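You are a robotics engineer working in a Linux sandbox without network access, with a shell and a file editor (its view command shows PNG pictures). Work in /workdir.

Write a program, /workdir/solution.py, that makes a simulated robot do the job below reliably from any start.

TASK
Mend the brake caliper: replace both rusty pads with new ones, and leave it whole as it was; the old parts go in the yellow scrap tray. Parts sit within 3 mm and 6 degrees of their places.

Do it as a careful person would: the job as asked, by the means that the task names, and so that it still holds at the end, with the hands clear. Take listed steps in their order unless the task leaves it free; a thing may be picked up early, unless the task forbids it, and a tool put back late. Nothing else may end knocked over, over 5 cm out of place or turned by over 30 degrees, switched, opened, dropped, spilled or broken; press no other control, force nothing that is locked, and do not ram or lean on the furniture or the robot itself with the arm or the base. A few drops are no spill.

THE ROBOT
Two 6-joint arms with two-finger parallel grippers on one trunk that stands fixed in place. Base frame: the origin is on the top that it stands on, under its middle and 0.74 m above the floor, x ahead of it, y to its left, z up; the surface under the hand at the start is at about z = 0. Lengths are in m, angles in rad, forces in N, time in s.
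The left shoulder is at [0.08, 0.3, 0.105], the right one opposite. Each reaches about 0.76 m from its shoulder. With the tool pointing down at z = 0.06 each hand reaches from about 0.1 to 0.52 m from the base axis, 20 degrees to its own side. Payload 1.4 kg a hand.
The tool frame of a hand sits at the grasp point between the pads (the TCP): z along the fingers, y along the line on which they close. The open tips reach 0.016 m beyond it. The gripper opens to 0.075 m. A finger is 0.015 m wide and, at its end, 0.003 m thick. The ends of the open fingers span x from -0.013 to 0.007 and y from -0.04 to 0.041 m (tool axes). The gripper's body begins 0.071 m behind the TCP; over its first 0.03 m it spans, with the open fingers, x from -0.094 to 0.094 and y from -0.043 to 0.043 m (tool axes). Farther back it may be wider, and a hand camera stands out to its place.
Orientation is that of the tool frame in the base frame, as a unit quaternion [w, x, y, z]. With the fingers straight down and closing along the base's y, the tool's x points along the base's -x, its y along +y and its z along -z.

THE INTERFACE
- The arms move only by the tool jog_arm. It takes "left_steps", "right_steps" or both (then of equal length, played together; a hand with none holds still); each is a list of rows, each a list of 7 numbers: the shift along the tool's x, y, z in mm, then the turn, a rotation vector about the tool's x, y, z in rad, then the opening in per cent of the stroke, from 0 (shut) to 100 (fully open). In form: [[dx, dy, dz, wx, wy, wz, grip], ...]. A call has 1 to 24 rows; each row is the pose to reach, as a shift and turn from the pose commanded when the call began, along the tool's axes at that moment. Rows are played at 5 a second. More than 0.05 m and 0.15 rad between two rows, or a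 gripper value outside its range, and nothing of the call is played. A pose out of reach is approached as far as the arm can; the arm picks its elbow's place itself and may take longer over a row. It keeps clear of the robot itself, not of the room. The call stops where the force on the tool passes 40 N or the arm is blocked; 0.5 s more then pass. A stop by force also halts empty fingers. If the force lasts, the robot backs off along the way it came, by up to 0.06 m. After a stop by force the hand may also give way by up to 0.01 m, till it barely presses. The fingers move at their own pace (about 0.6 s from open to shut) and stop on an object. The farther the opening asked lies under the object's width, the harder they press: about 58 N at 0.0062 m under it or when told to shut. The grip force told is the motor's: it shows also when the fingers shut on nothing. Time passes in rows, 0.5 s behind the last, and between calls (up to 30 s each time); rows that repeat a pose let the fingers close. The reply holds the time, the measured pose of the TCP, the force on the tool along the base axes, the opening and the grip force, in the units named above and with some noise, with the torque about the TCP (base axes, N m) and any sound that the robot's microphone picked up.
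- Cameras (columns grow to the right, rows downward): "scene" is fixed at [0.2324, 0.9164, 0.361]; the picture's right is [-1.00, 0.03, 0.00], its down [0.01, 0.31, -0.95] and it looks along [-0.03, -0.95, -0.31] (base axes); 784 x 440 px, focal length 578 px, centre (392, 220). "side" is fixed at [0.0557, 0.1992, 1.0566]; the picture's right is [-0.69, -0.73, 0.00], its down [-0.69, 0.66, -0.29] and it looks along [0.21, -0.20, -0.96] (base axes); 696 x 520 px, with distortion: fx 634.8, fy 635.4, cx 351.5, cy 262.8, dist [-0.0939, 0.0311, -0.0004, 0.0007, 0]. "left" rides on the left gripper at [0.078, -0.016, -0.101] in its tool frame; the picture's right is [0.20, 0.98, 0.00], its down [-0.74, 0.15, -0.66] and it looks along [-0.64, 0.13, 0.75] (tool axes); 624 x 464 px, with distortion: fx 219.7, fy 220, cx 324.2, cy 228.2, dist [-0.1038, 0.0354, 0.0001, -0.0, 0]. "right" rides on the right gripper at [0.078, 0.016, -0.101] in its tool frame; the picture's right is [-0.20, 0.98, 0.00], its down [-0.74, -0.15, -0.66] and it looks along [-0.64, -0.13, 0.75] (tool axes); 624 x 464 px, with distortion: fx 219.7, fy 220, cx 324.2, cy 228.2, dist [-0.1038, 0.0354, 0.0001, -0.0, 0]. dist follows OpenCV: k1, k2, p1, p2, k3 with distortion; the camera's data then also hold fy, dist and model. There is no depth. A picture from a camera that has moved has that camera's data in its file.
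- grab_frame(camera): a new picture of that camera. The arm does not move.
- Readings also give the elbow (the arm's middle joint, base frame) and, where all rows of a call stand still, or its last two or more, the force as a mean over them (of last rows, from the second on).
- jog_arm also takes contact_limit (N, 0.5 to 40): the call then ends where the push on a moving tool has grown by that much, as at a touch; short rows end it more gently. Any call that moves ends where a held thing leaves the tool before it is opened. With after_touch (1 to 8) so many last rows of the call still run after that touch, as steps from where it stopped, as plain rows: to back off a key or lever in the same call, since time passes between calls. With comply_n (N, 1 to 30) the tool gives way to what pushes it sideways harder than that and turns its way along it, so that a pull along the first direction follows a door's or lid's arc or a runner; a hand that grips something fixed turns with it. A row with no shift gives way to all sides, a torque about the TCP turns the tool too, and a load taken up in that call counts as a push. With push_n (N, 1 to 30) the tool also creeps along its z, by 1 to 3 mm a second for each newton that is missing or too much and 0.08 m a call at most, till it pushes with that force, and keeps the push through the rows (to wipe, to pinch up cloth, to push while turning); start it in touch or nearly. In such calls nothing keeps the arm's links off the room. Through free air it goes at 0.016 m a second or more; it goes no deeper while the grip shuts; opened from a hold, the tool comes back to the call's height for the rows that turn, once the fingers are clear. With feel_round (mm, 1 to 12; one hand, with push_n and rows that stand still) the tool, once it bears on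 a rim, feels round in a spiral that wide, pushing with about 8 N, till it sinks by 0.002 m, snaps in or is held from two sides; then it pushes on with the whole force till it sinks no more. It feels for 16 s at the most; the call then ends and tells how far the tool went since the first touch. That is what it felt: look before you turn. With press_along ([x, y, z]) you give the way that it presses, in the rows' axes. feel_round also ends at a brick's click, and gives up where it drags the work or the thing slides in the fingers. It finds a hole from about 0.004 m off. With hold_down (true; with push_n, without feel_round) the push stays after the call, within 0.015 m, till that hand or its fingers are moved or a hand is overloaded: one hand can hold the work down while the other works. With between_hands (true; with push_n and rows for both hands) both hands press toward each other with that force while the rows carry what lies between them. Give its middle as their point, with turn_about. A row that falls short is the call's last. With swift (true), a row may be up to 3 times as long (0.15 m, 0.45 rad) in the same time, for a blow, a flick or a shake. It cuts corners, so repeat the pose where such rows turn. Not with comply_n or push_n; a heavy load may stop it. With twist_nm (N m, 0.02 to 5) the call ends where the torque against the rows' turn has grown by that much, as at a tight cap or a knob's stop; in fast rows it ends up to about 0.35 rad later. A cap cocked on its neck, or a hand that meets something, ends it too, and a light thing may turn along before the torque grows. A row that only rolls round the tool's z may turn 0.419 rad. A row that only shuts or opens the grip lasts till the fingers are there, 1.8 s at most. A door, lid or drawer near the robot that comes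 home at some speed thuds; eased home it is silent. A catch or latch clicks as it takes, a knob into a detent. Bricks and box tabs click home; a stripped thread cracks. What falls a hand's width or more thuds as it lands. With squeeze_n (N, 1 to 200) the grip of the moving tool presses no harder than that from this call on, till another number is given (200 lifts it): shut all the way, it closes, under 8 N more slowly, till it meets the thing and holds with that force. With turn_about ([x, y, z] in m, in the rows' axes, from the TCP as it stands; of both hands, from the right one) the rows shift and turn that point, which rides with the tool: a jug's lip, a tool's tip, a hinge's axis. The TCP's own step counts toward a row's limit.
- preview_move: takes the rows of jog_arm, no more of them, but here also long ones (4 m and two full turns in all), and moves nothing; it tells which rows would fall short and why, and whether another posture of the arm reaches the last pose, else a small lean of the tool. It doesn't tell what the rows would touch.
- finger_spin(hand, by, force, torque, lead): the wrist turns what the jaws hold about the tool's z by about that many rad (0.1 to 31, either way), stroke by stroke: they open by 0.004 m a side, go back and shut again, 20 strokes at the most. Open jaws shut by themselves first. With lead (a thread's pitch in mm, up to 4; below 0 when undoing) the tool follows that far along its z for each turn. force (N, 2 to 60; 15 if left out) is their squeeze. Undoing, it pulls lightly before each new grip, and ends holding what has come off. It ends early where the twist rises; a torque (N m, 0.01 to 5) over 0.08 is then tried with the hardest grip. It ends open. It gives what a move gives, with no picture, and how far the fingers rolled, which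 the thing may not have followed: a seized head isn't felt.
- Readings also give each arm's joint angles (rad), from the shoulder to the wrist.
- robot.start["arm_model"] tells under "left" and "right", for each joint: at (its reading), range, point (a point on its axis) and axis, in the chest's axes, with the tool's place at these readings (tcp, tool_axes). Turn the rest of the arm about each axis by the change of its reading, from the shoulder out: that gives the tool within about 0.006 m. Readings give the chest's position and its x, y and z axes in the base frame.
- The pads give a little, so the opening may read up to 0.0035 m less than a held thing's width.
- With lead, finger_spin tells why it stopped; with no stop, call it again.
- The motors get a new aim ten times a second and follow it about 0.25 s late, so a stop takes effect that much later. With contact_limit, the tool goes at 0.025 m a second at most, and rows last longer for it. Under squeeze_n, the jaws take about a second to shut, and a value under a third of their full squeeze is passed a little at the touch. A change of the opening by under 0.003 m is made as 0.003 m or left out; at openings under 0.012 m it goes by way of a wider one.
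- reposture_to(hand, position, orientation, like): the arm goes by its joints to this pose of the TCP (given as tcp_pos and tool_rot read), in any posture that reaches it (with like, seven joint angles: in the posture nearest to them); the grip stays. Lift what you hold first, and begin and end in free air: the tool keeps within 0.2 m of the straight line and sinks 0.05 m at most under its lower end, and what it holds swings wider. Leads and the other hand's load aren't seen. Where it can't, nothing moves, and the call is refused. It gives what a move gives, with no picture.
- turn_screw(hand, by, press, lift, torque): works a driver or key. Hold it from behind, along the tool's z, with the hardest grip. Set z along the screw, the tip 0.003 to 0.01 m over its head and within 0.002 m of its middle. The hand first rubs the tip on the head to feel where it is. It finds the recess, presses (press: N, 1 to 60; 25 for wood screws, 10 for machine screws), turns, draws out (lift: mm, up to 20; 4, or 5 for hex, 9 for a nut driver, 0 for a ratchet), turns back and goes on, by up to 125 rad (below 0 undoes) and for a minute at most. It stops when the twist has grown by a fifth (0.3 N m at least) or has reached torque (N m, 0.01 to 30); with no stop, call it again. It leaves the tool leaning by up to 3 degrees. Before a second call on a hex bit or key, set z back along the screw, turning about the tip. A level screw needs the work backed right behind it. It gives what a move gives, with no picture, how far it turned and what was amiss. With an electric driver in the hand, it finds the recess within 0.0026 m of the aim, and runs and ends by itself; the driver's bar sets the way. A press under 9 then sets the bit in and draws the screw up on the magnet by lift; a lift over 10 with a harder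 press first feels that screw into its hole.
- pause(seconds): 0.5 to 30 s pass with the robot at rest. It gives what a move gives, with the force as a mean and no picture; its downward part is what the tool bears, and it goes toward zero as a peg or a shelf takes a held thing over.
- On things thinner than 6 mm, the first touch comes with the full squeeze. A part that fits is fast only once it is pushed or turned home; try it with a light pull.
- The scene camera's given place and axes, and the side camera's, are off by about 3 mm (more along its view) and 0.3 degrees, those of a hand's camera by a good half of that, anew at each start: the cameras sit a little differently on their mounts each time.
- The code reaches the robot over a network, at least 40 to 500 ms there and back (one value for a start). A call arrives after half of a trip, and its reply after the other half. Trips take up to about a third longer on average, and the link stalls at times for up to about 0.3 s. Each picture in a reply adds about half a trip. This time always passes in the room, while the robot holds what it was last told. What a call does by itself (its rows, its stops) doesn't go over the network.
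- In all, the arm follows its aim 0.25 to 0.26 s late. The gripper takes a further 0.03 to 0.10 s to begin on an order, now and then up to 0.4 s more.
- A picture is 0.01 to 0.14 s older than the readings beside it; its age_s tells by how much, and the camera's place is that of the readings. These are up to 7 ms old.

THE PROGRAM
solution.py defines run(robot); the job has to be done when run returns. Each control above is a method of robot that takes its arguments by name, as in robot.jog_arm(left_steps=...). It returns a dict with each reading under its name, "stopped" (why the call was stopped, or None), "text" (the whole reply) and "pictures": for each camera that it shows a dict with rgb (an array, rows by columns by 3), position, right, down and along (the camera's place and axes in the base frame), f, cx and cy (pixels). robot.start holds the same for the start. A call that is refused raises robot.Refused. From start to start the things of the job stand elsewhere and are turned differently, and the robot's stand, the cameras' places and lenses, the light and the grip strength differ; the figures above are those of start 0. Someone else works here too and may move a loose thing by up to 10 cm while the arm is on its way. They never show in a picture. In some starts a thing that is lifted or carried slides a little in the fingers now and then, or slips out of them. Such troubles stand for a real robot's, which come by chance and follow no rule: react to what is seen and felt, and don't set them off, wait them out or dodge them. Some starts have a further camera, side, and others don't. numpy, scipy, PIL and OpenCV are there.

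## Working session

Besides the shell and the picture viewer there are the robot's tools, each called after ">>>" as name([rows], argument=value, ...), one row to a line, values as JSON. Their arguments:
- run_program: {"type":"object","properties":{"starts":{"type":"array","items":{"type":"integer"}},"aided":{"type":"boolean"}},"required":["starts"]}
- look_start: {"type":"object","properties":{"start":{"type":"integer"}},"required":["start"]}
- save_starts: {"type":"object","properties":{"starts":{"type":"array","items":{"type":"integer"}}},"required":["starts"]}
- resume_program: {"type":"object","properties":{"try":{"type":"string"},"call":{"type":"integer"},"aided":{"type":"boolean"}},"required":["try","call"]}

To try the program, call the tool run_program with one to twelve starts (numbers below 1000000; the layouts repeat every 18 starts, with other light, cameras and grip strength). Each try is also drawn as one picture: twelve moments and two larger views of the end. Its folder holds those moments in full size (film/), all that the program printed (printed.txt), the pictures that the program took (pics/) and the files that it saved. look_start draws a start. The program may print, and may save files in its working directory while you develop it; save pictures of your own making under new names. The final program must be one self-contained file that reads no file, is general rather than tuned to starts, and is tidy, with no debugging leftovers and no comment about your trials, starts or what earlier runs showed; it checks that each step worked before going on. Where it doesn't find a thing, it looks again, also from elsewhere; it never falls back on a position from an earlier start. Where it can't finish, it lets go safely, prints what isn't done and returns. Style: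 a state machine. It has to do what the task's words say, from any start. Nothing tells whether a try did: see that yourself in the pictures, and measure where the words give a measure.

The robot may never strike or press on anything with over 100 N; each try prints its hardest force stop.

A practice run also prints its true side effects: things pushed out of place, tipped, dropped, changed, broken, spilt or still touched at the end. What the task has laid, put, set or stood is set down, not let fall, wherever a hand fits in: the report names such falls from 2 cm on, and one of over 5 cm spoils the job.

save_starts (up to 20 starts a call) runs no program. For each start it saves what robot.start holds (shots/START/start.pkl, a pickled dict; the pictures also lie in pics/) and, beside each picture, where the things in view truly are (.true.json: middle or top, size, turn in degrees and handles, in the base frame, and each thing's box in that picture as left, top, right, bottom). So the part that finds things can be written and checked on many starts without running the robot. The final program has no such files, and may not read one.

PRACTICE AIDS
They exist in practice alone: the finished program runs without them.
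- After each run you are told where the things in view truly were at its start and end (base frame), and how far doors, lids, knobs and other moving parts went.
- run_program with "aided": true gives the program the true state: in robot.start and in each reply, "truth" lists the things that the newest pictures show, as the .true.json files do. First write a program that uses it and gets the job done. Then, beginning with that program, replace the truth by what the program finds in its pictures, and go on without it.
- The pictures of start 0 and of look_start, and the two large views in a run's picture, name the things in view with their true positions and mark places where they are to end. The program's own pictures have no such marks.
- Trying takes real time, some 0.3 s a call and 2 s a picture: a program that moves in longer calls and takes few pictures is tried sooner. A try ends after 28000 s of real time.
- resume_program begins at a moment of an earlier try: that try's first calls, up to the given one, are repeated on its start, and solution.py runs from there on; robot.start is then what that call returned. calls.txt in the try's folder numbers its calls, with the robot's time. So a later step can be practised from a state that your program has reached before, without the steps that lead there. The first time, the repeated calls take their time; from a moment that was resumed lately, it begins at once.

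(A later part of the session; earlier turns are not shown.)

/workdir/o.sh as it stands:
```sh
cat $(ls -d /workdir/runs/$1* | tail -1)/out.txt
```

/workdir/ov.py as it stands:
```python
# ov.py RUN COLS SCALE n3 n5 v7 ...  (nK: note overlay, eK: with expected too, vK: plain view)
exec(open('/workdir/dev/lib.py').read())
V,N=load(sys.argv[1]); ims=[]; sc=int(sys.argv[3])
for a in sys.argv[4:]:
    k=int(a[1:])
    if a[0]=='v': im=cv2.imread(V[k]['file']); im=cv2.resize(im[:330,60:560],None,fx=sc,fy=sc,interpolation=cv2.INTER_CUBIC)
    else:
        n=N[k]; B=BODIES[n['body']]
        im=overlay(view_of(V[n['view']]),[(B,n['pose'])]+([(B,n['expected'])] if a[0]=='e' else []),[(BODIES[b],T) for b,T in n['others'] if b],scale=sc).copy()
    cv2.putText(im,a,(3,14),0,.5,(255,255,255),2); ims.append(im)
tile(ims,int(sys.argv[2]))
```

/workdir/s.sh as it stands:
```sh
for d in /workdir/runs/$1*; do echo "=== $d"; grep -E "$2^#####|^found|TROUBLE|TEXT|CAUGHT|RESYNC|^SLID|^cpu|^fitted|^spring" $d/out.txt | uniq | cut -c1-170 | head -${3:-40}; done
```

>>> run_program(starts=[129,112,147,146])

```text
start 129: the program ran to its end; ended at 5547 s after 2411 calls; force stops 0; side effects: none; picture: runs/035_start129/film.png
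truly, at the start (base frame, m): new blue pad middle [0.33, -0.314, 0.043], turned -79.0 degrees; new blue pad middle [0.399, -0.3, 0.043], turned -79.0 degrees; pad spring middle [0.31, -0.05, 0.087], turned -90.0 degrees; pad pin middle [0.302, -0.026, 0.087], turned -90.0 degrees; pad pin middle [0.302, -0.074, 0.087], turned -90.0 degrees; rusty pad middle [0.296, -0.05, 0.063], turned -90.0 degrees; rusty pad middle [0.324, -0.05, 0.063], turned 90.0 degrees; scrap top [0.27, 0.205, 0.004], turned -90.0 degrees; pad holder middle [0.365, -0.307, 0.013], turned -79.0 degrees; yellow scrap tray middle [0.27, 0.205, 0.014], turned -90.0 degrees; brake pad box middle [0.62, 0.44, 0.038], turned -86.0 degrees; brake fluid bottle middle [0.63, -0.47, 0.088], turned -90.0 degrees; leaflet middle [0.528, 0.017, 0.133], turned -96.0 degrees; copper grease can middle [0.62, -0.57, 0.108], turned -105.0 degrees
truly, at the end (base frame, m): new blue pad middle [0.33, -0.314, 0.043], turned -79.0 degrees; new blue pad middle [0.399, -0.3, 0.043], turned -79.0 degrees; pad spring middle [0.31, -0.05, 0.087], turned -90.0 degrees; pad pin middle [0.302, -0.026, 0.087], turned -90.0 degrees; pad pin middle [0.211, -0.043, 0.011], turned -44.0 degrees; rusty pad middle [0.296, -0.05, 0.063], turned -90.0 degrees; rusty pad middle [0.324, -0.05, 0.063], turned 90.0 degrees; scrap top [0.27, 0.205, 0.004], turned -90.0 degrees; pad holder middle [0.365, -0.307, 0.013], turned -79.0 degrees; yellow scrap tray middle [0.27, 0.205, 0.014], turned -90.0 degrees; brake pad box middle [0.62, 0.44, 0.038], turned -86.0 degrees; copper grease can middle [0.62, -0.57, 0.108], turned -105.0 degrees; brake fluid bottle middle [0.63, -0.47, 0.088], turned -90.0 degrees
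Trouble: the pin is not where it was.
Trouble: the pin is not to be found.
Trouble: there is no way to take the pin.
Trouble: the pin is not to be found.
Trouble: there is no way to take the pin.
Trouble: the pin is not to be found.
Trouble: the pin is not to be found.
Trouble: there is no way to take the pin.
Trouble: there is no way to take the pin.
Trouble: there is no way to take the pin.
Trouble: the pin is not to be found.
Trouble: the pin is not to be found.
Trouble: there is no way to take the pin.
Trouble: the pin is not to be found.
Trouble: the pin is not to be found.
Trouble: the pin is not to be found.
Trouble: the pin is not to be found.
Trouble: there is no way to take the pin.
Trouble: the pin is not to be found.
Trouble: the pin is not to be found.
Trouble: the pin is not to be found.
Trouble: there is no way to take the pin.
Trouble: there is no way to take the pin.
Trouble: the pin is not to be found.
Trouble: the pin is not to be found.
Trouble: the pin is not to be found.
Trouble: the pin is not to be found.
Trouble: the pin is not to be found.
Trouble: the pin is not to be found.
Trouble: the pin is not to be found.
Trouble: the pin is not to be found.
Not done, as these are not in their places: old pad, old pad, new pad, new pad, pin.

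start 112: the program ran to its end; ended at 548 s after 441 calls; force stops 0; side effects: none; picture: runs/035_start112/film.png
truly, at the start (base frame, m): new blue pad middle [0.301, -0.082, 0.043], turned -88.0 degrees; new blue pad middle [0.371, -0.08, 0.043], turned -88.0 degrees; pad spring middle [0.26, 0.1, 0.087], turned -90.0 degrees; pad pin middle [0.252, 0.124, 0.087], turned -90.0 degrees; pad pin middle [0.252, 0.076, 0.087], turned -90.0 degrees; rusty pad middle [0.246, 0.1, 0.063], turned -90.0 degrees; rusty pad middle [0.274, 0.1, 0.063], turned 90.0 degrees; scrap top [0.22, 0.355, 0.004], turned -90.0 degrees; yellow scrap tray middle [0.22, 0.355, 0.014], turned -90.0 degrees; leaflet middle [0.464, 0.237, 0.133], turned -83.0 degrees; brake fluid bottle middle [0.58, -0.32, 0.088], turned -90.0 degrees; copper grease can middle [0.57, -0.42, 0.108], turned -105.0 degrees; pad holder middle [0.336, -0.081, 0.013], turned -88.0 degrees; engine oil bottle middle [0.57, -0.65, 0.112], turned -82.0 degrees; brake pad box middle [0.57, 0.59, 0.038], turned -86.0 degrees
truly, at the end (base frame, m): new blue pad middle [0.246, 0.1, 0.063], turned -90.0 degrees; new blue pad middle [0.274, 0.101, 0.063], turned 90.0 degrees; pad spring middle [0.26, 0.101, 0.087], turned -91.0 degrees; pad pin middle [0.252, 0.124, 0.087], turned -90.0 degrees; pad pin middle [0.252, 0.076, 0.087], turned -90.0 degrees; rusty pad middle [0.237, 0.329, 0.012], turned 1.0 degrees; rusty pad middle [0.238, 0.404, 0.012], turned -138.0 degrees; scrap top [0.22, 0.355, 0.004], turned -90.0 degrees; yellow scrap tray middle [0.22, 0.355, 0.014], turned -90.0 degrees; leaflet middle [0.464, 0.237, 0.133], turned -83.0 degrees; copper grease can middle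 [0.57, -0.42, 0.108], turned -105.0 degrees; brake pad box middle [0.57, 0.59, 0.038], turned -86.0 degrees; engine oil bottle middle [0.57, -0.65, 0.112], turned -82.0 degrees; brake fluid bottle middle [0.58, -0.32, 0.088], turned -90.0 degrees; idler gear middle [0.195, -0.915, 0.031], turned -86.0 degrees
Both pads are replaced, and the caliper is whole again.

start 147: the program ran to its end; ended at 636 s after 447 calls; force stops 0; side effects: none; picture: runs/035_start147/film.png
truly, at the start (base frame, m): new blue pad middle [0.33, -0.314, 0.043], turned -79.0 degrees; new blue pad middle [0.399, -0.3, 0.043], turned -79.0 degrees; pad spring middle [0.31, -0.05, 0.087], turned -90.0 degrees; pad pin middle [0.302, -0.026, 0.087], turned -90.0 degrees; pad pin middle [0.302, -0.074, 0.087], turned -90.0 degrees; rusty pad middle [0.296, -0.05, 0.063], turned -90.0 degrees; rusty pad middle [0.324, -0.05, 0.063], turned 90.0 degrees; scrap top [0.27, 0.205, 0.004], turned -90.0 degrees; pad holder middle [0.365, -0.307, 0.013], turned -79.0 degrees; yellow scrap tray middle [0.27, 0.205, 0.014], turned -90.0 degrees; brake pad box middle [0.62, 0.44, 0.038], turned -86.0 degrees; brake fluid bottle middle [0.63, -0.47, 0.088], turned -90.0 degrees; leaflet middle [0.528, 0.017, 0.133], turned -96.0 degrees; copper grease can middle [0.62, -0.57, 0.108], turned -105.0 degrees
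truly, at the end (base frame, m): new blue pad middle [0.296, -0.05, 0.063], turned -90.0 degrees; new blue pad middle [0.325, -0.051, 0.063], turned 90.0 degrees; pad spring middle [0.31, -0.051, 0.087], turned -90.0 degrees; pad pin middle [0.302, -0.026, 0.087], turned -90.0 degrees; pad pin middle [0.302, -0.074, 0.087], turned -90.0 degrees; rusty pad middle [0.287, 0.16, 0.012], turned -10.0 degrees; rusty pad middle [0.288, 0.261, 0.012], turned 179.0 degrees; scrap top [0.27, 0.205, 0.004], turned -90.0 degrees; pad holder middle [0.364, -0.307, 0.013], turned -79.0 degrees; yellow scrap tray middle [0.27, 0.205, 0.014], turned -90.0 degrees; copper grease can middle [0.62, -0.57, 0.108], turned -105.0 degrees; brake pad box middle [0.62, 0.44, 0.038], turned -86.0 degrees; brake fluid bottle middle [0.63, -0.47, 0.088], turned -90.0 degrees
Both pads are replaced, and the caliper is whole again.

start 146: the program ran to its end; ended at 540 s after 458 calls; force stops 0; side effects: none; picture: runs/035_start146/film.png
truly, at the start (base frame, m): new blue pad middle [0.358, -0.265, 0.043], turned -84.0 degrees; new blue pad middle [0.428, -0.258, 0.043], turned -84.0 degrees; pad spring middle [0.36, -0.05, 0.087], turned -90.0 degrees; pad pin middle [0.352, -0.026, 0.087], turned -90.0 degrees; pad pin middle [0.352, -0.074, 0.087], turned -90.0 degrees; rusty pad middle [0.346, -0.05, 0.063], turned -90.0 degrees; rusty pad middle [0.374, -0.05, 0.063], turned 90.0 degrees; scrap top [0.32, 0.205, 0.004], turned -90.0 degrees; pad holder middle [0.393, -0.261, 0.013], turned -84.0 degrees; yellow scrap tray middle [0.32, 0.205, 0.014], turned -90.0 degrees; leaflet middle [0.595, 0.104, 0.133], turned -86.0 degrees; brake pad box middle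 [0.67, 0.44, 0.038], turned -86.0 degrees; brake fluid bottle middle [0.68, -0.47, 0.088], turned -90.0 degrees; copper grease can middle [0.67, -0.57, 0.108], turned -105.0 degrees
truly, at the end (base frame, m): new blue pad middle [0.346, -0.05, 0.063], turned -91.0 degrees; new blue pad middle [0.374, -0.049, 0.063], turned 90.0 degrees; pad spring middle [0.36, -0.049, 0.087], turned -89.0 degrees; pad pin middle [0.352, -0.026, 0.087], turned -90.0 degrees; pad pin middle [0.352, -0.074, 0.087], turned -90.0 degrees; rusty pad middle [0.317, 0.163, 0.012], turned 4.0 degrees; rusty pad middle [0.334, 0.253, 0.012], turned 162.0 degrees; scrap top [0.32, 0.205, 0.004], turned -90.0 degrees; pad holder middle [0.393, -0.261, 0.013], turned -84.0 degrees; yellow scrap tray middle [0.32, 0.205, 0.014], turned -90.0 degrees; copper grease can middle [0.67, -0.57, 0.108], turned -105.0 degrees
Both pads are replaced, and the caliper is whole again.
```

```bash
cd /workdir; sh o.sh 035_start129 | sed -n '1,90p' | cut -c1-170; echo; sh o.sh 034_start129 | grep -n -A22 '== park_pin pin -1' | cut -c1-170;  sh s.sh 035_start1[14] "" 20
```

```text
== survey None None 0.0
calibrate left 0.91 [-3.17  0.02  2.82]
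calibrate right 0.9 [ 2.21  0.61 -2.21]
discover caliper [(0.74, array([316., -60.,   0.]), 0), (0.73, array([314., -60.,   0.]), 0), (0.7, array([316., -60.,   0.]), 10)]
   guess table False q0.76 n727 l0.91 [313. -55.  54.] [ 0.02 -0.01  1.  ]
   guess table False q0.76 n722 l0.91 [313. -55.  54.] [ 0.02 -0.01  1.  ]
   guess table False q0.74 n719 l0.88 [313. -55.  54.] [ 0.03 -0.01  1.  ]
   guess table False q0.76 n719 l0.91 [313. -55.  54.] [ 0.02 -0.01  1.  ]
   guess table False q0.74 n725 l0.87 [313. -55.  54.] [ 0.02 -0.01  1.  ]
  #2 n0 caliper q0.76 n725 l0.91 [-1.9 4.3 6.8 -0.5 -1.4 -0.7] 
  #3 n1 caliper q0.74 n906 l0.91 [-3.6 -0.4 -1.4 0.5 1.2 -1.5] BAD
  #3 n2 caliper q0.74 n907 l0.91 [-3.6 -0.4 -1.4 0.5 1.2 -1.4] 
discover tray [(0.9, array([240., 212.,  -0.]), 0), (0.9, array([268., 206.,  -0.]), 0), (0.89, array([266., 210.,  -0.]), 0)]
   guess table False q0.19 n159 l0.70 [243. 209.  13.] [-0.  0.  1.]
   guess table False q0.43 n154 l0.95 [270. 204.  13.] [-0.  0.  1.]
   guess table False q0.50 n240 l0.98 [271. 209.  12.] [-0.01 -0.    1.  ]
   guess table False q0.12 n95 l0.67 [241. 206.  14.] [0. 0. 1.]
   guess table False q0.22 n125 l0.92 [270. 208.  14.] [0. 0. 1.]
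discover tray [(0.89, array([266., 208.,   0.]), 0), (0.88, array([270., 206.,   0.]), 0), (0.85, array([266., 202.,   0.]), -10)]
   guess table False q0.80 n283 l0.99 [273. 203.  10.] [-0.01  0.    1.  ]
   guess table False q0.81 n284 l0.99 [273. 203.  10.] [-0.01  0.    1.  ]
   guess table False q0.67 n303 l0.98 [272. 203.  11.] [-0.  0.  1.]
   guess table False q0.80 n282 l0.99 [273. 203.  10.] [-0.01  0.    1.  ]
   guess table False q0.80 n286 l0.99 [273. 203.  10.] [-0.01  0.    1.  ]
  #5 n3 tray q0.80 n282 l0.99 [3.0 -3.2 -4.2 0.2 0.4 0.3] 
  #6 n4 tray q0.81 n338 l0.99 [0.5 0.4 -0.4 0.1 0.0 0.1] 
  #7 n5 caliper q0.74 n904 l0.87 [-0.3 0.7 -0.3 0.0 0.1 0.1] BAD
  #7 n6 caliper q0.74 n903 l0.87 [-0.3 0.7 -0.2 0.0 0.1 0.1] 
  #8 n7 caliper q0.77 n819 l0.88 [0.0 -1.2 -1.4 -0.1 0.2 -0.3] 
discover holder [(0.87, array([ 366., -306.,   -0.]), 10), (0.86, array([ 366., -310.,   -0.]), 10), (0.85, array([ 368., -316.,   -0.]), 0)]
   guess table False q0.85 n526 l0.91 [ 367. -309.   38.] [-0. -0.  1.]
   guess table False q0.85 n528 l0.92 [ 368. -309.   38.] [-0. -0.  1.]
   guess table False q0.34 n226 l0.84 [ 369. -315.   38.] [ 0. -0.  1.]
   guess table False q0.85 n529 l0.92 [ 368. -309.   38.] [-0. -0.  1.]
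   guess table False q0.85 n526 l0.91 [ 368. -309.   38.] [-0. -0.  1.]
  #8 n8 holder q0.85 n529 l0.51 [1.5 -4.9 -0.3 -0.0 0.1 -8.4] 
  #9 n9 holder q0.89 n633 l0.55 [-1.5 -0.7 -1.1 -0.1 0.3 -0.2] 
  #9 n10 caliper q0.88 n430 l0.89 [-0.3 0.2 -0.0 0.0 -0.0 -0.1] 
== take pin -1 65.1
  #10 n11 caliper q0.64 n517 l0.94 [-2.9 -5.6 6.2 -1.1 -0.1 0.4] BAD
  #10 n12 caliper q0.64 n518 l0.90 [-2.9 -5.6 6.2 -1.2 -0.0 0.4] 
  #10 n13 pin q0.73 n100 l0.64 [-1.0 -0.1 0.0 0.0 -0.3 -0.0] 
  #11 n14 caliper q0.67 n507 l0.87 [-0.1 -0.1 1.7 -0.1 -0.2 0.0] 
  #11 n15 pin q0.51 n77 l0.70 [-0.1 0.1 -0.1 -0.0 0.1 -0.0] 
grasp pin 13.5 [-0.1 0.1 -0.3 -0.0 0.0 0.2]
== park_pin pin -1 86.3
  slide 6 F0.0 [3.6 0.7 0.2 0.0 -0.8 0.7] [3.9, -3.2, 0.1]  []
  slide 7 F1.0 [4.3 0.2 -0.1 -0.3 -1.0 1.0] [3.3, -0.6, 2.5]  []
  slide 8 F2.3 [4.4 -0.1 -0.0 -0.1 -1.2 1.2] [6.4, -2.3, 0.2]  []
  slide 8 F3.6 [3.9 -0.2 0.3 -0.3 -1.3 1.2] [9.5, -5.6, -0.3]  []
  slide 9 F4.7 [4.4 -0.5 -0.1 -0.3 -1.5 1.1] [9.9, -2.6, 0.0]  []
  slide 10 F6.0 [4.3 -0.7 0.0 -0.2 -1.8 1.4] [13.1, -5.3, 1.0]  []
  slide 10 F7.3 [4.0 -0.8 -0.0 -0.2 -1.7 1.3] [14.3, -3.9, 0.5]  []
  slide 11 F8.5 [3.1 -1.2 0.0 -0.4 -2.1 1.5] [14.4, -3.4, -1.1]  []
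  slide 12 F9.5 [3.6 -1.4 -0.4 -0.2 -2.0 1.6] [15.7, -2.6, 0.4]  []
  slide 14 F10.6 [2.2 -1.4 -0.2 -0.0 -2.1 1.4] [16.0, -1.3, -0.3]  []
  slide 16 F11.3 [1.5 -1.3 -0.3 -0.2 -1.9 1.1] [15.0, -1.6, 0.6]  []
  slide 19 F11.8 [-0.5 -1.4 -0.8 -0.0 -1.6 0.8] [14.8, -1.2, 1.8]  []
  slide 25 F11.7 [-0.3 -1.4 -0.7 0.0 -1.5 0.7] [15.6, -0.9, 0.6]  []
  slide 30 F11.7 [-2.1 -1.2 -0.0 0.2 -1.4 0.5] [15.6, -2.4, -0.1]  []
  slide 37 F11.1 [-0.8 -1.3 -0.5 0.1 -1.6 0.8] [15.0, 0.5, 0.4]  []
  slide 42 F10.9 [0.9 -1.5 -0.5 0.3 -1.6 0.8] [14.5, -0.8, 0.2]  []
  slide 46 F11.3 [-0.8 -1.2 -0.1 0.2 -1.5 0.7] [15.2, -1.2, -1.1]  []
  slide 52 F11.1 [-26.8 -2.6 -5.8 0.4 3.5 -4.7] [1.5, -1.6, 0.4] pop []
  #12 n16 pin q0.63 n184 l0.71 [-0.5 -0.8 -0.8 -0.4 -4.8 5.0] BAD
  #12 n17 pin q0.54 n159 l0.67 [-0.0 -0.1 0.0 -0.0 -2.8 3.8] 
    in hand [-0.1 0.0 -0.5 0.1 -4.5 -1.1] 12.7
  #12 n18 caliper q0.77 n467 l0.77 [1.7 0.1 3.1 -0.4 -0.3 0.3] 
drawn 78.81 []
  slide 74 F0.0 [7.1 -0.7 4.8 -0.3 -1.5 1.3] [0.0, 1.2, -1.0]  []
  #13 n19 pin q0.57 n173 l0.67 [-0.4 -0.8 -0.9 -0.4 -1.9 1.5] BAD
  #13 n20 pin q0.52 n151 l0.71 [-0.1 -0.5 -0.7 -0.0 0.2 0.1] 
    in hand [0.0 0.1 0.4 0.1 -4.4 -1.4] 12.7
  #13 n21 caliper q0.85 n547 l0.84 [-0.4 -0.6 0.6 -0.0 -0.1 -0.1] 
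drawn 57.89 []
  slide 63 F0.0 [1.7 -1.9 1.9 -0.6 0.0 0.1] [0.8, -0.6, 1.7]  []
  slide 66 F0.5 [-0.1 -1.6 1.4 -0.3 -0.0 -0.3] [1.9, -0.8, 0.8]  []
  slide 70 F0.4 [-0.6 -1.4 1.1 -0.2 0.0 -0.4] [0.6, -1.3, -0.6]  []
  #14 n22 pin q0.55 n157 l0.68 [-0.5 -0.1 -0.1 -0.3 -0.9 0.5] BAD
  #14 n23 pin q0.53 n149 l0.70 [-0.1 -0.1 -0.2 -0.1 -0.1 0.1] 
    in hand [0.1 0.1 0.6 0.2 -4.6 -1.4] 12.7
  #14 n24 caliper q0.87 n512 l0.86 [-1.5 -1.0 0.2 0.0 -0.1 -0.1] 
drawn 69.8 []
  #15 n25 caliper q0.82 n551 l0.89 [1.4 0.4 1.5 -0.2 -0.1 0.2] 
  #15 n26 pin q0.08 n41 l0.00 [0.0 -0.2 0.2 0.0 0.1 0.1] BAD
TROUBLE the pin is not where it was []
== regroup pin -1 130.7
== look_for pin -1 132.9
  #16 n27 caliper q0.76 n912 l0.91 [0.9 1.2 1.3 0.2 -0.1 0.1] 
  #16 n28 holder q0.92 n471 l0.54 [0.4 0.1 -0.0 -0.0 0.1 0.2] 

40:== park_pin pin -1 79.6
41-  slide 6 F0.0 [4.0 0.3 0.5 0.3 -0.5 0.5] [4.6, -6.9, -0.1]  []
42-  slide 7 F1.1 [4.0 -0.1 0.4 0.2 -0.8 0.9] [6.9, -5.6, -1.9]  []
43-  slide 8 F2.3 [4.6 0.0 0.0 -0.1 -1.0 0.9] [5.9, -4.5, -1.0]  []
44-  slide 8 F3.6 [4.1 -0.5 0.5 -0.1 -1.1 1.0] [10.3, -8.4, -5.8]  []
45-  slide 9 F4.8 [4.3 -0.6 0.3 -0.1 -1.4 1.2] [12.2, -9.1, -0.4]  []
46-  slide 9 F6.1 [4.5 -0.8 -0.2 -0.1 -1.5 1.3] [9.3, -3.3, -0.6]  []
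47-  slide 10 F7.4 [3.7 -1.1 -0.0 -0.2 -1.4 1.1] [16.5, -7.1, 0.2]  []
48-  slide 11 F8.5 [3.9 -1.6 -0.1 0.0 -1.7 1.3] [17.3, -4.1, -0.3]  []
49-  slide 12 F9.7 [3.9 -1.4 0.1 -0.1 -1.8 1.2] [16.4, -7.2, 0.1]  []
50-  slide 12 F10.9 [1.7 -1.4 -0.2 -0.2 -1.8 1.2] [16.3, -3.1, 0.5]  []
51-  slide 16 F11.4 [-0.5 -1.6 -0.2 0.1 -1.6 0.6] [15.5, -0.6, -1.5]  []
52-  slide 21 F11.3 [0.4 -1.2 -0.5 0.3 -1.5 0.5] [15.7, -0.9, -0.1]  []
53-  slide 25 F11.5 [-0.7 -1.3 -0.5 0.3 -1.4 0.4] [13.7, 0.4, -1.5]  []
54-  slide 31 F11.3 [-0.2 -1.2 0.1 -0.1 -1.2 0.5] [15.6, -2.3, 0.1]  []
55-  slide 36 F11.3 [-0.1 -1.2 0.4 -0.1 -1.2 0.6] [15.1, -1.5, -0.4]  []
56-  slide 41 F11.3 [-0.5 -1.2 0.4 -0.1 -1.4 0.5] [14.8, -1.4, -0.4]  []
57-  slide 46 F11.1 [-0.4 -0.9 0.7 0.1 -1.1 0.6] [14.1, -2.9, -0.2]  []
58-  slide 52 F11.1 [-26.7 -2.4 -5.2 0.2 3.5 -5.0] [0.4, -1.2, -0.5] pop []
59-  #11 n16 pin q0.69 n176 l0.61 [-0.3 -0.9 -1.1 -0.1 -1.8 2.0] 
60-    in hand [0.2 0.0 1.1 0.1 -2.7 -0.4] 12.7
61-  #11 n17 caliper q0.79 n488 l0.84 [1.1 -0.9 3.2 -0.4 -0.2 0.2] 
62-drawn 85.15 []
=== /workdir/runs/035_start112
TEXT left hand out of reach, approached as far as the arm can: row 1 (row 1: the arm would meet the robot's body; short by 0.006 m and 0.0 rad)
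TEXT left hand out of reach, approached as far as the arm can: row 7 (row 7: joint 4 at its end (1 is at the shoulder); short by 0.005 m and 0.0 rad)
SLID [-1  4  0] 1.21
fitted [0.1 0.1 -0.0 -0.1 0.2 -0.0] []
fitted [0.0 0.0 -0.0 -0.0 0.4 0.2] []
spring [0.1 0.6 -0.4 0.0 -0.1 -0.5] []
cpu 48.36 clock 547.9
=== /workdir/runs/035_start146
SLID [-2 -4  1] 1.62
fitted [0.0 0.1 -0.0 -0.1 0.1 -0.3] []
fitted [0.0 0.1 -0.0 -0.1 0.2 0.1] []
spring [0.3 1.0 -0.2 0.1 0.1 1.1] []
cpu 59.17 clock 540.3
=== /workdir/runs/035_start147
fitted [0.3 0.1 0.0 -0.1 0.3 0.1] []
fitted [0.2 -0.3 0.1 0.1 0.3 -0.1] []
SLID [ 2  3 -1] 2.62
spring [-0.3 -0.5 -0.4 -0.5 -0.1 -0.4] []
cpu 53.27 clock 635.8
```

```bash
cd /workdir && cat dev/pops.py; python dev/pops.py 'runs/03[2-5]_*'; grep -H preview runs/03[45]_*/out.txt | cut -c1-220 | awk '!s[$0]++' | head -30
```

```text
exec(open('/workdir/dev/mock.py').read())
import re
m=Mock(0); a=m.arms['left']
for d in sorted(sum((glob.glob(p) for p in sys.argv[1:]),[])):
    if not os.path.exists(d+'/log.pkl'): continue
    V,N=pickle.load(open(d+'/log.pkl','rb')); L=open(d+'/out.txt').read().split('\n')
    for i,l in enumerate(L):
        if l.startswith('== park_pin') and L[i-1].startswith('grasp'):
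            k=int(L[i-2].split()[0][1:]); T=at(x=-46)@V[k]['camera']@inverse(V[k]['mount']); tilt=np.degrees(np.arcsin(T[0,2]))
            J=a.jacobian(a.solve(T),T[:3,3]); C=J@np.diag(1/JOINT_STIFFNESS)@J.T
            def ceff(c,soft): return C[0,0]-C[0,c]@np.linalg.solve(C[np.ix_(c,c)]+np.diag(soft),C[c,0])
            R=[]
            for q in L[i+1:]:
                if q.startswith('drawn'): break
                g=re.match(r'  slide (-?\d+) F([\d.]+) \[(\S+) (\S+) (\S+) (\S+) (\S+) (\S+)\] \[(\S+), .*?\] (\w*)',q)
                if g: R.append((float(g[1])-float(g[3]),float(g[2]),g[10],g[4],g[5],g[7],g[8]))
            p=next((j for j,r in enumerate(R) if r[2]),None)
            if p is None: continue
            F=max(r[1] for r in R)
            print(d[5:],T[:2,3].round(),'tilt %.0f give %.1f ceff %.2f %.2f %.2f F %.0f'%(tilt,C[0,0],ceff([1,2],[.01,.01]),ceff([2],[.01]),ceff([1,2,5],[.01,.01,1e-6]),F),'%.0f -> %.0f'%(R[p-1][0],R[p][0]),'per N %.1f'%((R[p][0]-48)/F),R[p][3:])
032_start119 [207.  33.] tilt 30 give 3.2 ceff 1.72 2.64 1.12 F 13 52 -> 57 per N 0.7 ('-0.0', '-0.7', '-0.1', '0.2')
032_start119 [206.  79.] tilt 30 give 3.0 ceff 2.20 2.20 1.99 F 11 49 -> 65 per N 1.6 ('1.5', '-4.1', '2.8', '-1.5')
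032_start122 [244.  29.] tilt 30 give 3.5 ceff 1.76 2.74 1.22 F 12 44 -> 63 per N 1.2 ('-1.6', '-4.4', '1.8', '-2.7')
032_start122 [243.  75.] tilt 30 give 3.2 ceff 2.32 2.32 2.08 F 12 45 -> 67 per N 1.5 ('1.2', '-4.4', '3.5', '-1.4')
032_start125 [194. -23.] tilt 29 give 3.3 ceff 2.11 2.93 1.26 F 12 46 -> 66 per N 1.5 ('-2.0', '-4.3', '1.9', '-3.1')
032_start125 [196.  26.] tilt 29 give 3.2 ceff 1.84 2.71 1.15 F 12 45 -> 62 per N 1.1 ('-2.0', '-3.9', '1.7', '-2.3')
032_start128 [246. -73.] tilt 29 give 3.7 ceff 2.46 3.28 1.53 F 10 52 -> 58 per N 1.0 ('0.4', '-0.7', '-0.4', '-0.1')
032_start128 [250. -27.] tilt 28 give 3.6 ceff 2.17 3.05 1.41 F 13 44 -> 60 per N 1.0 ('-2.1', '-5.7', '1.2', '-1.6')
032_start129 [208. -72.] tilt 31 give 3.5 ceff 2.32 3.16 1.38 F 12 45 -> 66 per N 1.5 ('-2.5', '-3.2', '1.4', '-2.8')
032_start129 [208. -23.] tilt 30 give 3.3 ceff 2.00 2.89 1.23 F 8 44 -> 63 per N 1.8 ('-2.0', '-3.3', '1.8', '-2.8')
032_start135 [150.  31.] tilt 31 give 2.8 ceff 1.77 2.61 1.00 F 10 44 -> 71 per N 2.2 ('-1.8', '-5.4', '3.8', '-4.7')
032_start135 [149.  77.] tilt 30 give 2.7 ceff 2.15 2.16 2.04 F 10 52 -> 50 per N 0.2 ('0.6', '-2.4', '1.7', '-0.2')
034_start129 [207. -72.] tilt 30 give 3.5 ceff 2.34 3.17 1.40 F 12 46 -> 79 per N 2.7 ('-2.4', '-5.2', '3.5', '-5.0')
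034_start129 [205. -23.] tilt 30 give 3.3 ceff 2.02 2.90 1.23 F 9 52 -> 50 per N 0.2 ('-0.5', '-2.4', '1.2', '-0.9')
034_start153 [150.  34.] tilt 31 give 2.8 ceff 1.76 2.60 1.01 F 12 52 -> 55 per N 0.6 ('-0.4', '-0.7', '-0.5', '0.1')
034_start153 [148.  77.] tilt 30 give 2.7 ceff 2.15 2.15 2.04 F 12 44 -> 65 per N 1.4 ('1.0', '-3.7', '4.4', '-1.1')
035_start112 [151.  78.] tilt 30 give 2.7 ceff 2.17 2.17 2.05 F 13 45 -> 64 per N 1.2 ('0.6', '-3.4', '3.3', '-1.6')
035_start112 [149. 127.] tilt 30 give 2.6 ceff 1.93 1.93 1.82 F 10 52 -> 52 per N 0.3 ('0.2', '-1.1', '1.7', '-0.3')
035_start129 [206. -73.] tilt 30 give 3.5 ceff 2.34 3.17 1.39 F 12 47 -> 79 per N 2.6 ('-2.6', '-5.8', '3.5', '-4.7')
035_start146 [245. -73.] tilt 28 give 3.7 ceff 2.47 3.29 1.53 F 9 46 -> 60 per N 1.3 ('-1.8', '-4.3', '0.9', '-1.3')
035_start146 [248. -27.] tilt 28 give 3.6 ceff 2.22 3.07 1.44 F 11 50 -> 65 per N 1.5 ('-2.3', '-5.1', '1.4', '-1.8')
035_start147 [207. -73.] tilt 30 give 3.5 ceff 2.37 3.18 1.41 F 9 45 -> 65 per N 1.9 ('-2.6', '-3.7', '1.9', '-2.9')
035_start147 [206. -23.] tilt 30 give 3.3 ceff 2.05 2.91 1.26 F 10 44 -> 64 per N 1.5 ('-2.2', '-3.4', '2.1', '-2.9')
runs/034_start153/out.txt:preview left [115.  26.  94.] 10 left hand would fall short: row 7, 8, 9, 10 (row 7: the arm would meet the robot's body; short by 0.007 m and 0.017 rad; no clear posture reaches the 
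runs/034_start153/out.txt:preview left [115.  26.  95.] 9 left hand would fall short: row 7, 8, 9 (row 7: the arm would meet the robot's body; short by 0.016 m and 0.035 rad; no clear posture reaches the last
runs/034_start153/out.txt:preview left [114.  26.  95.] 9 left hand would fall short: row 7, 8, 9 (row 7: the arm would meet the robot's body; short by 0.006 m and 0.0 rad; no clear posture reaches the last p
```

```bash
cd /workdir && python ov.py 035_start129 2 4 e16 e17 n19 n20 n22 n23
```

```text
(no output)
```

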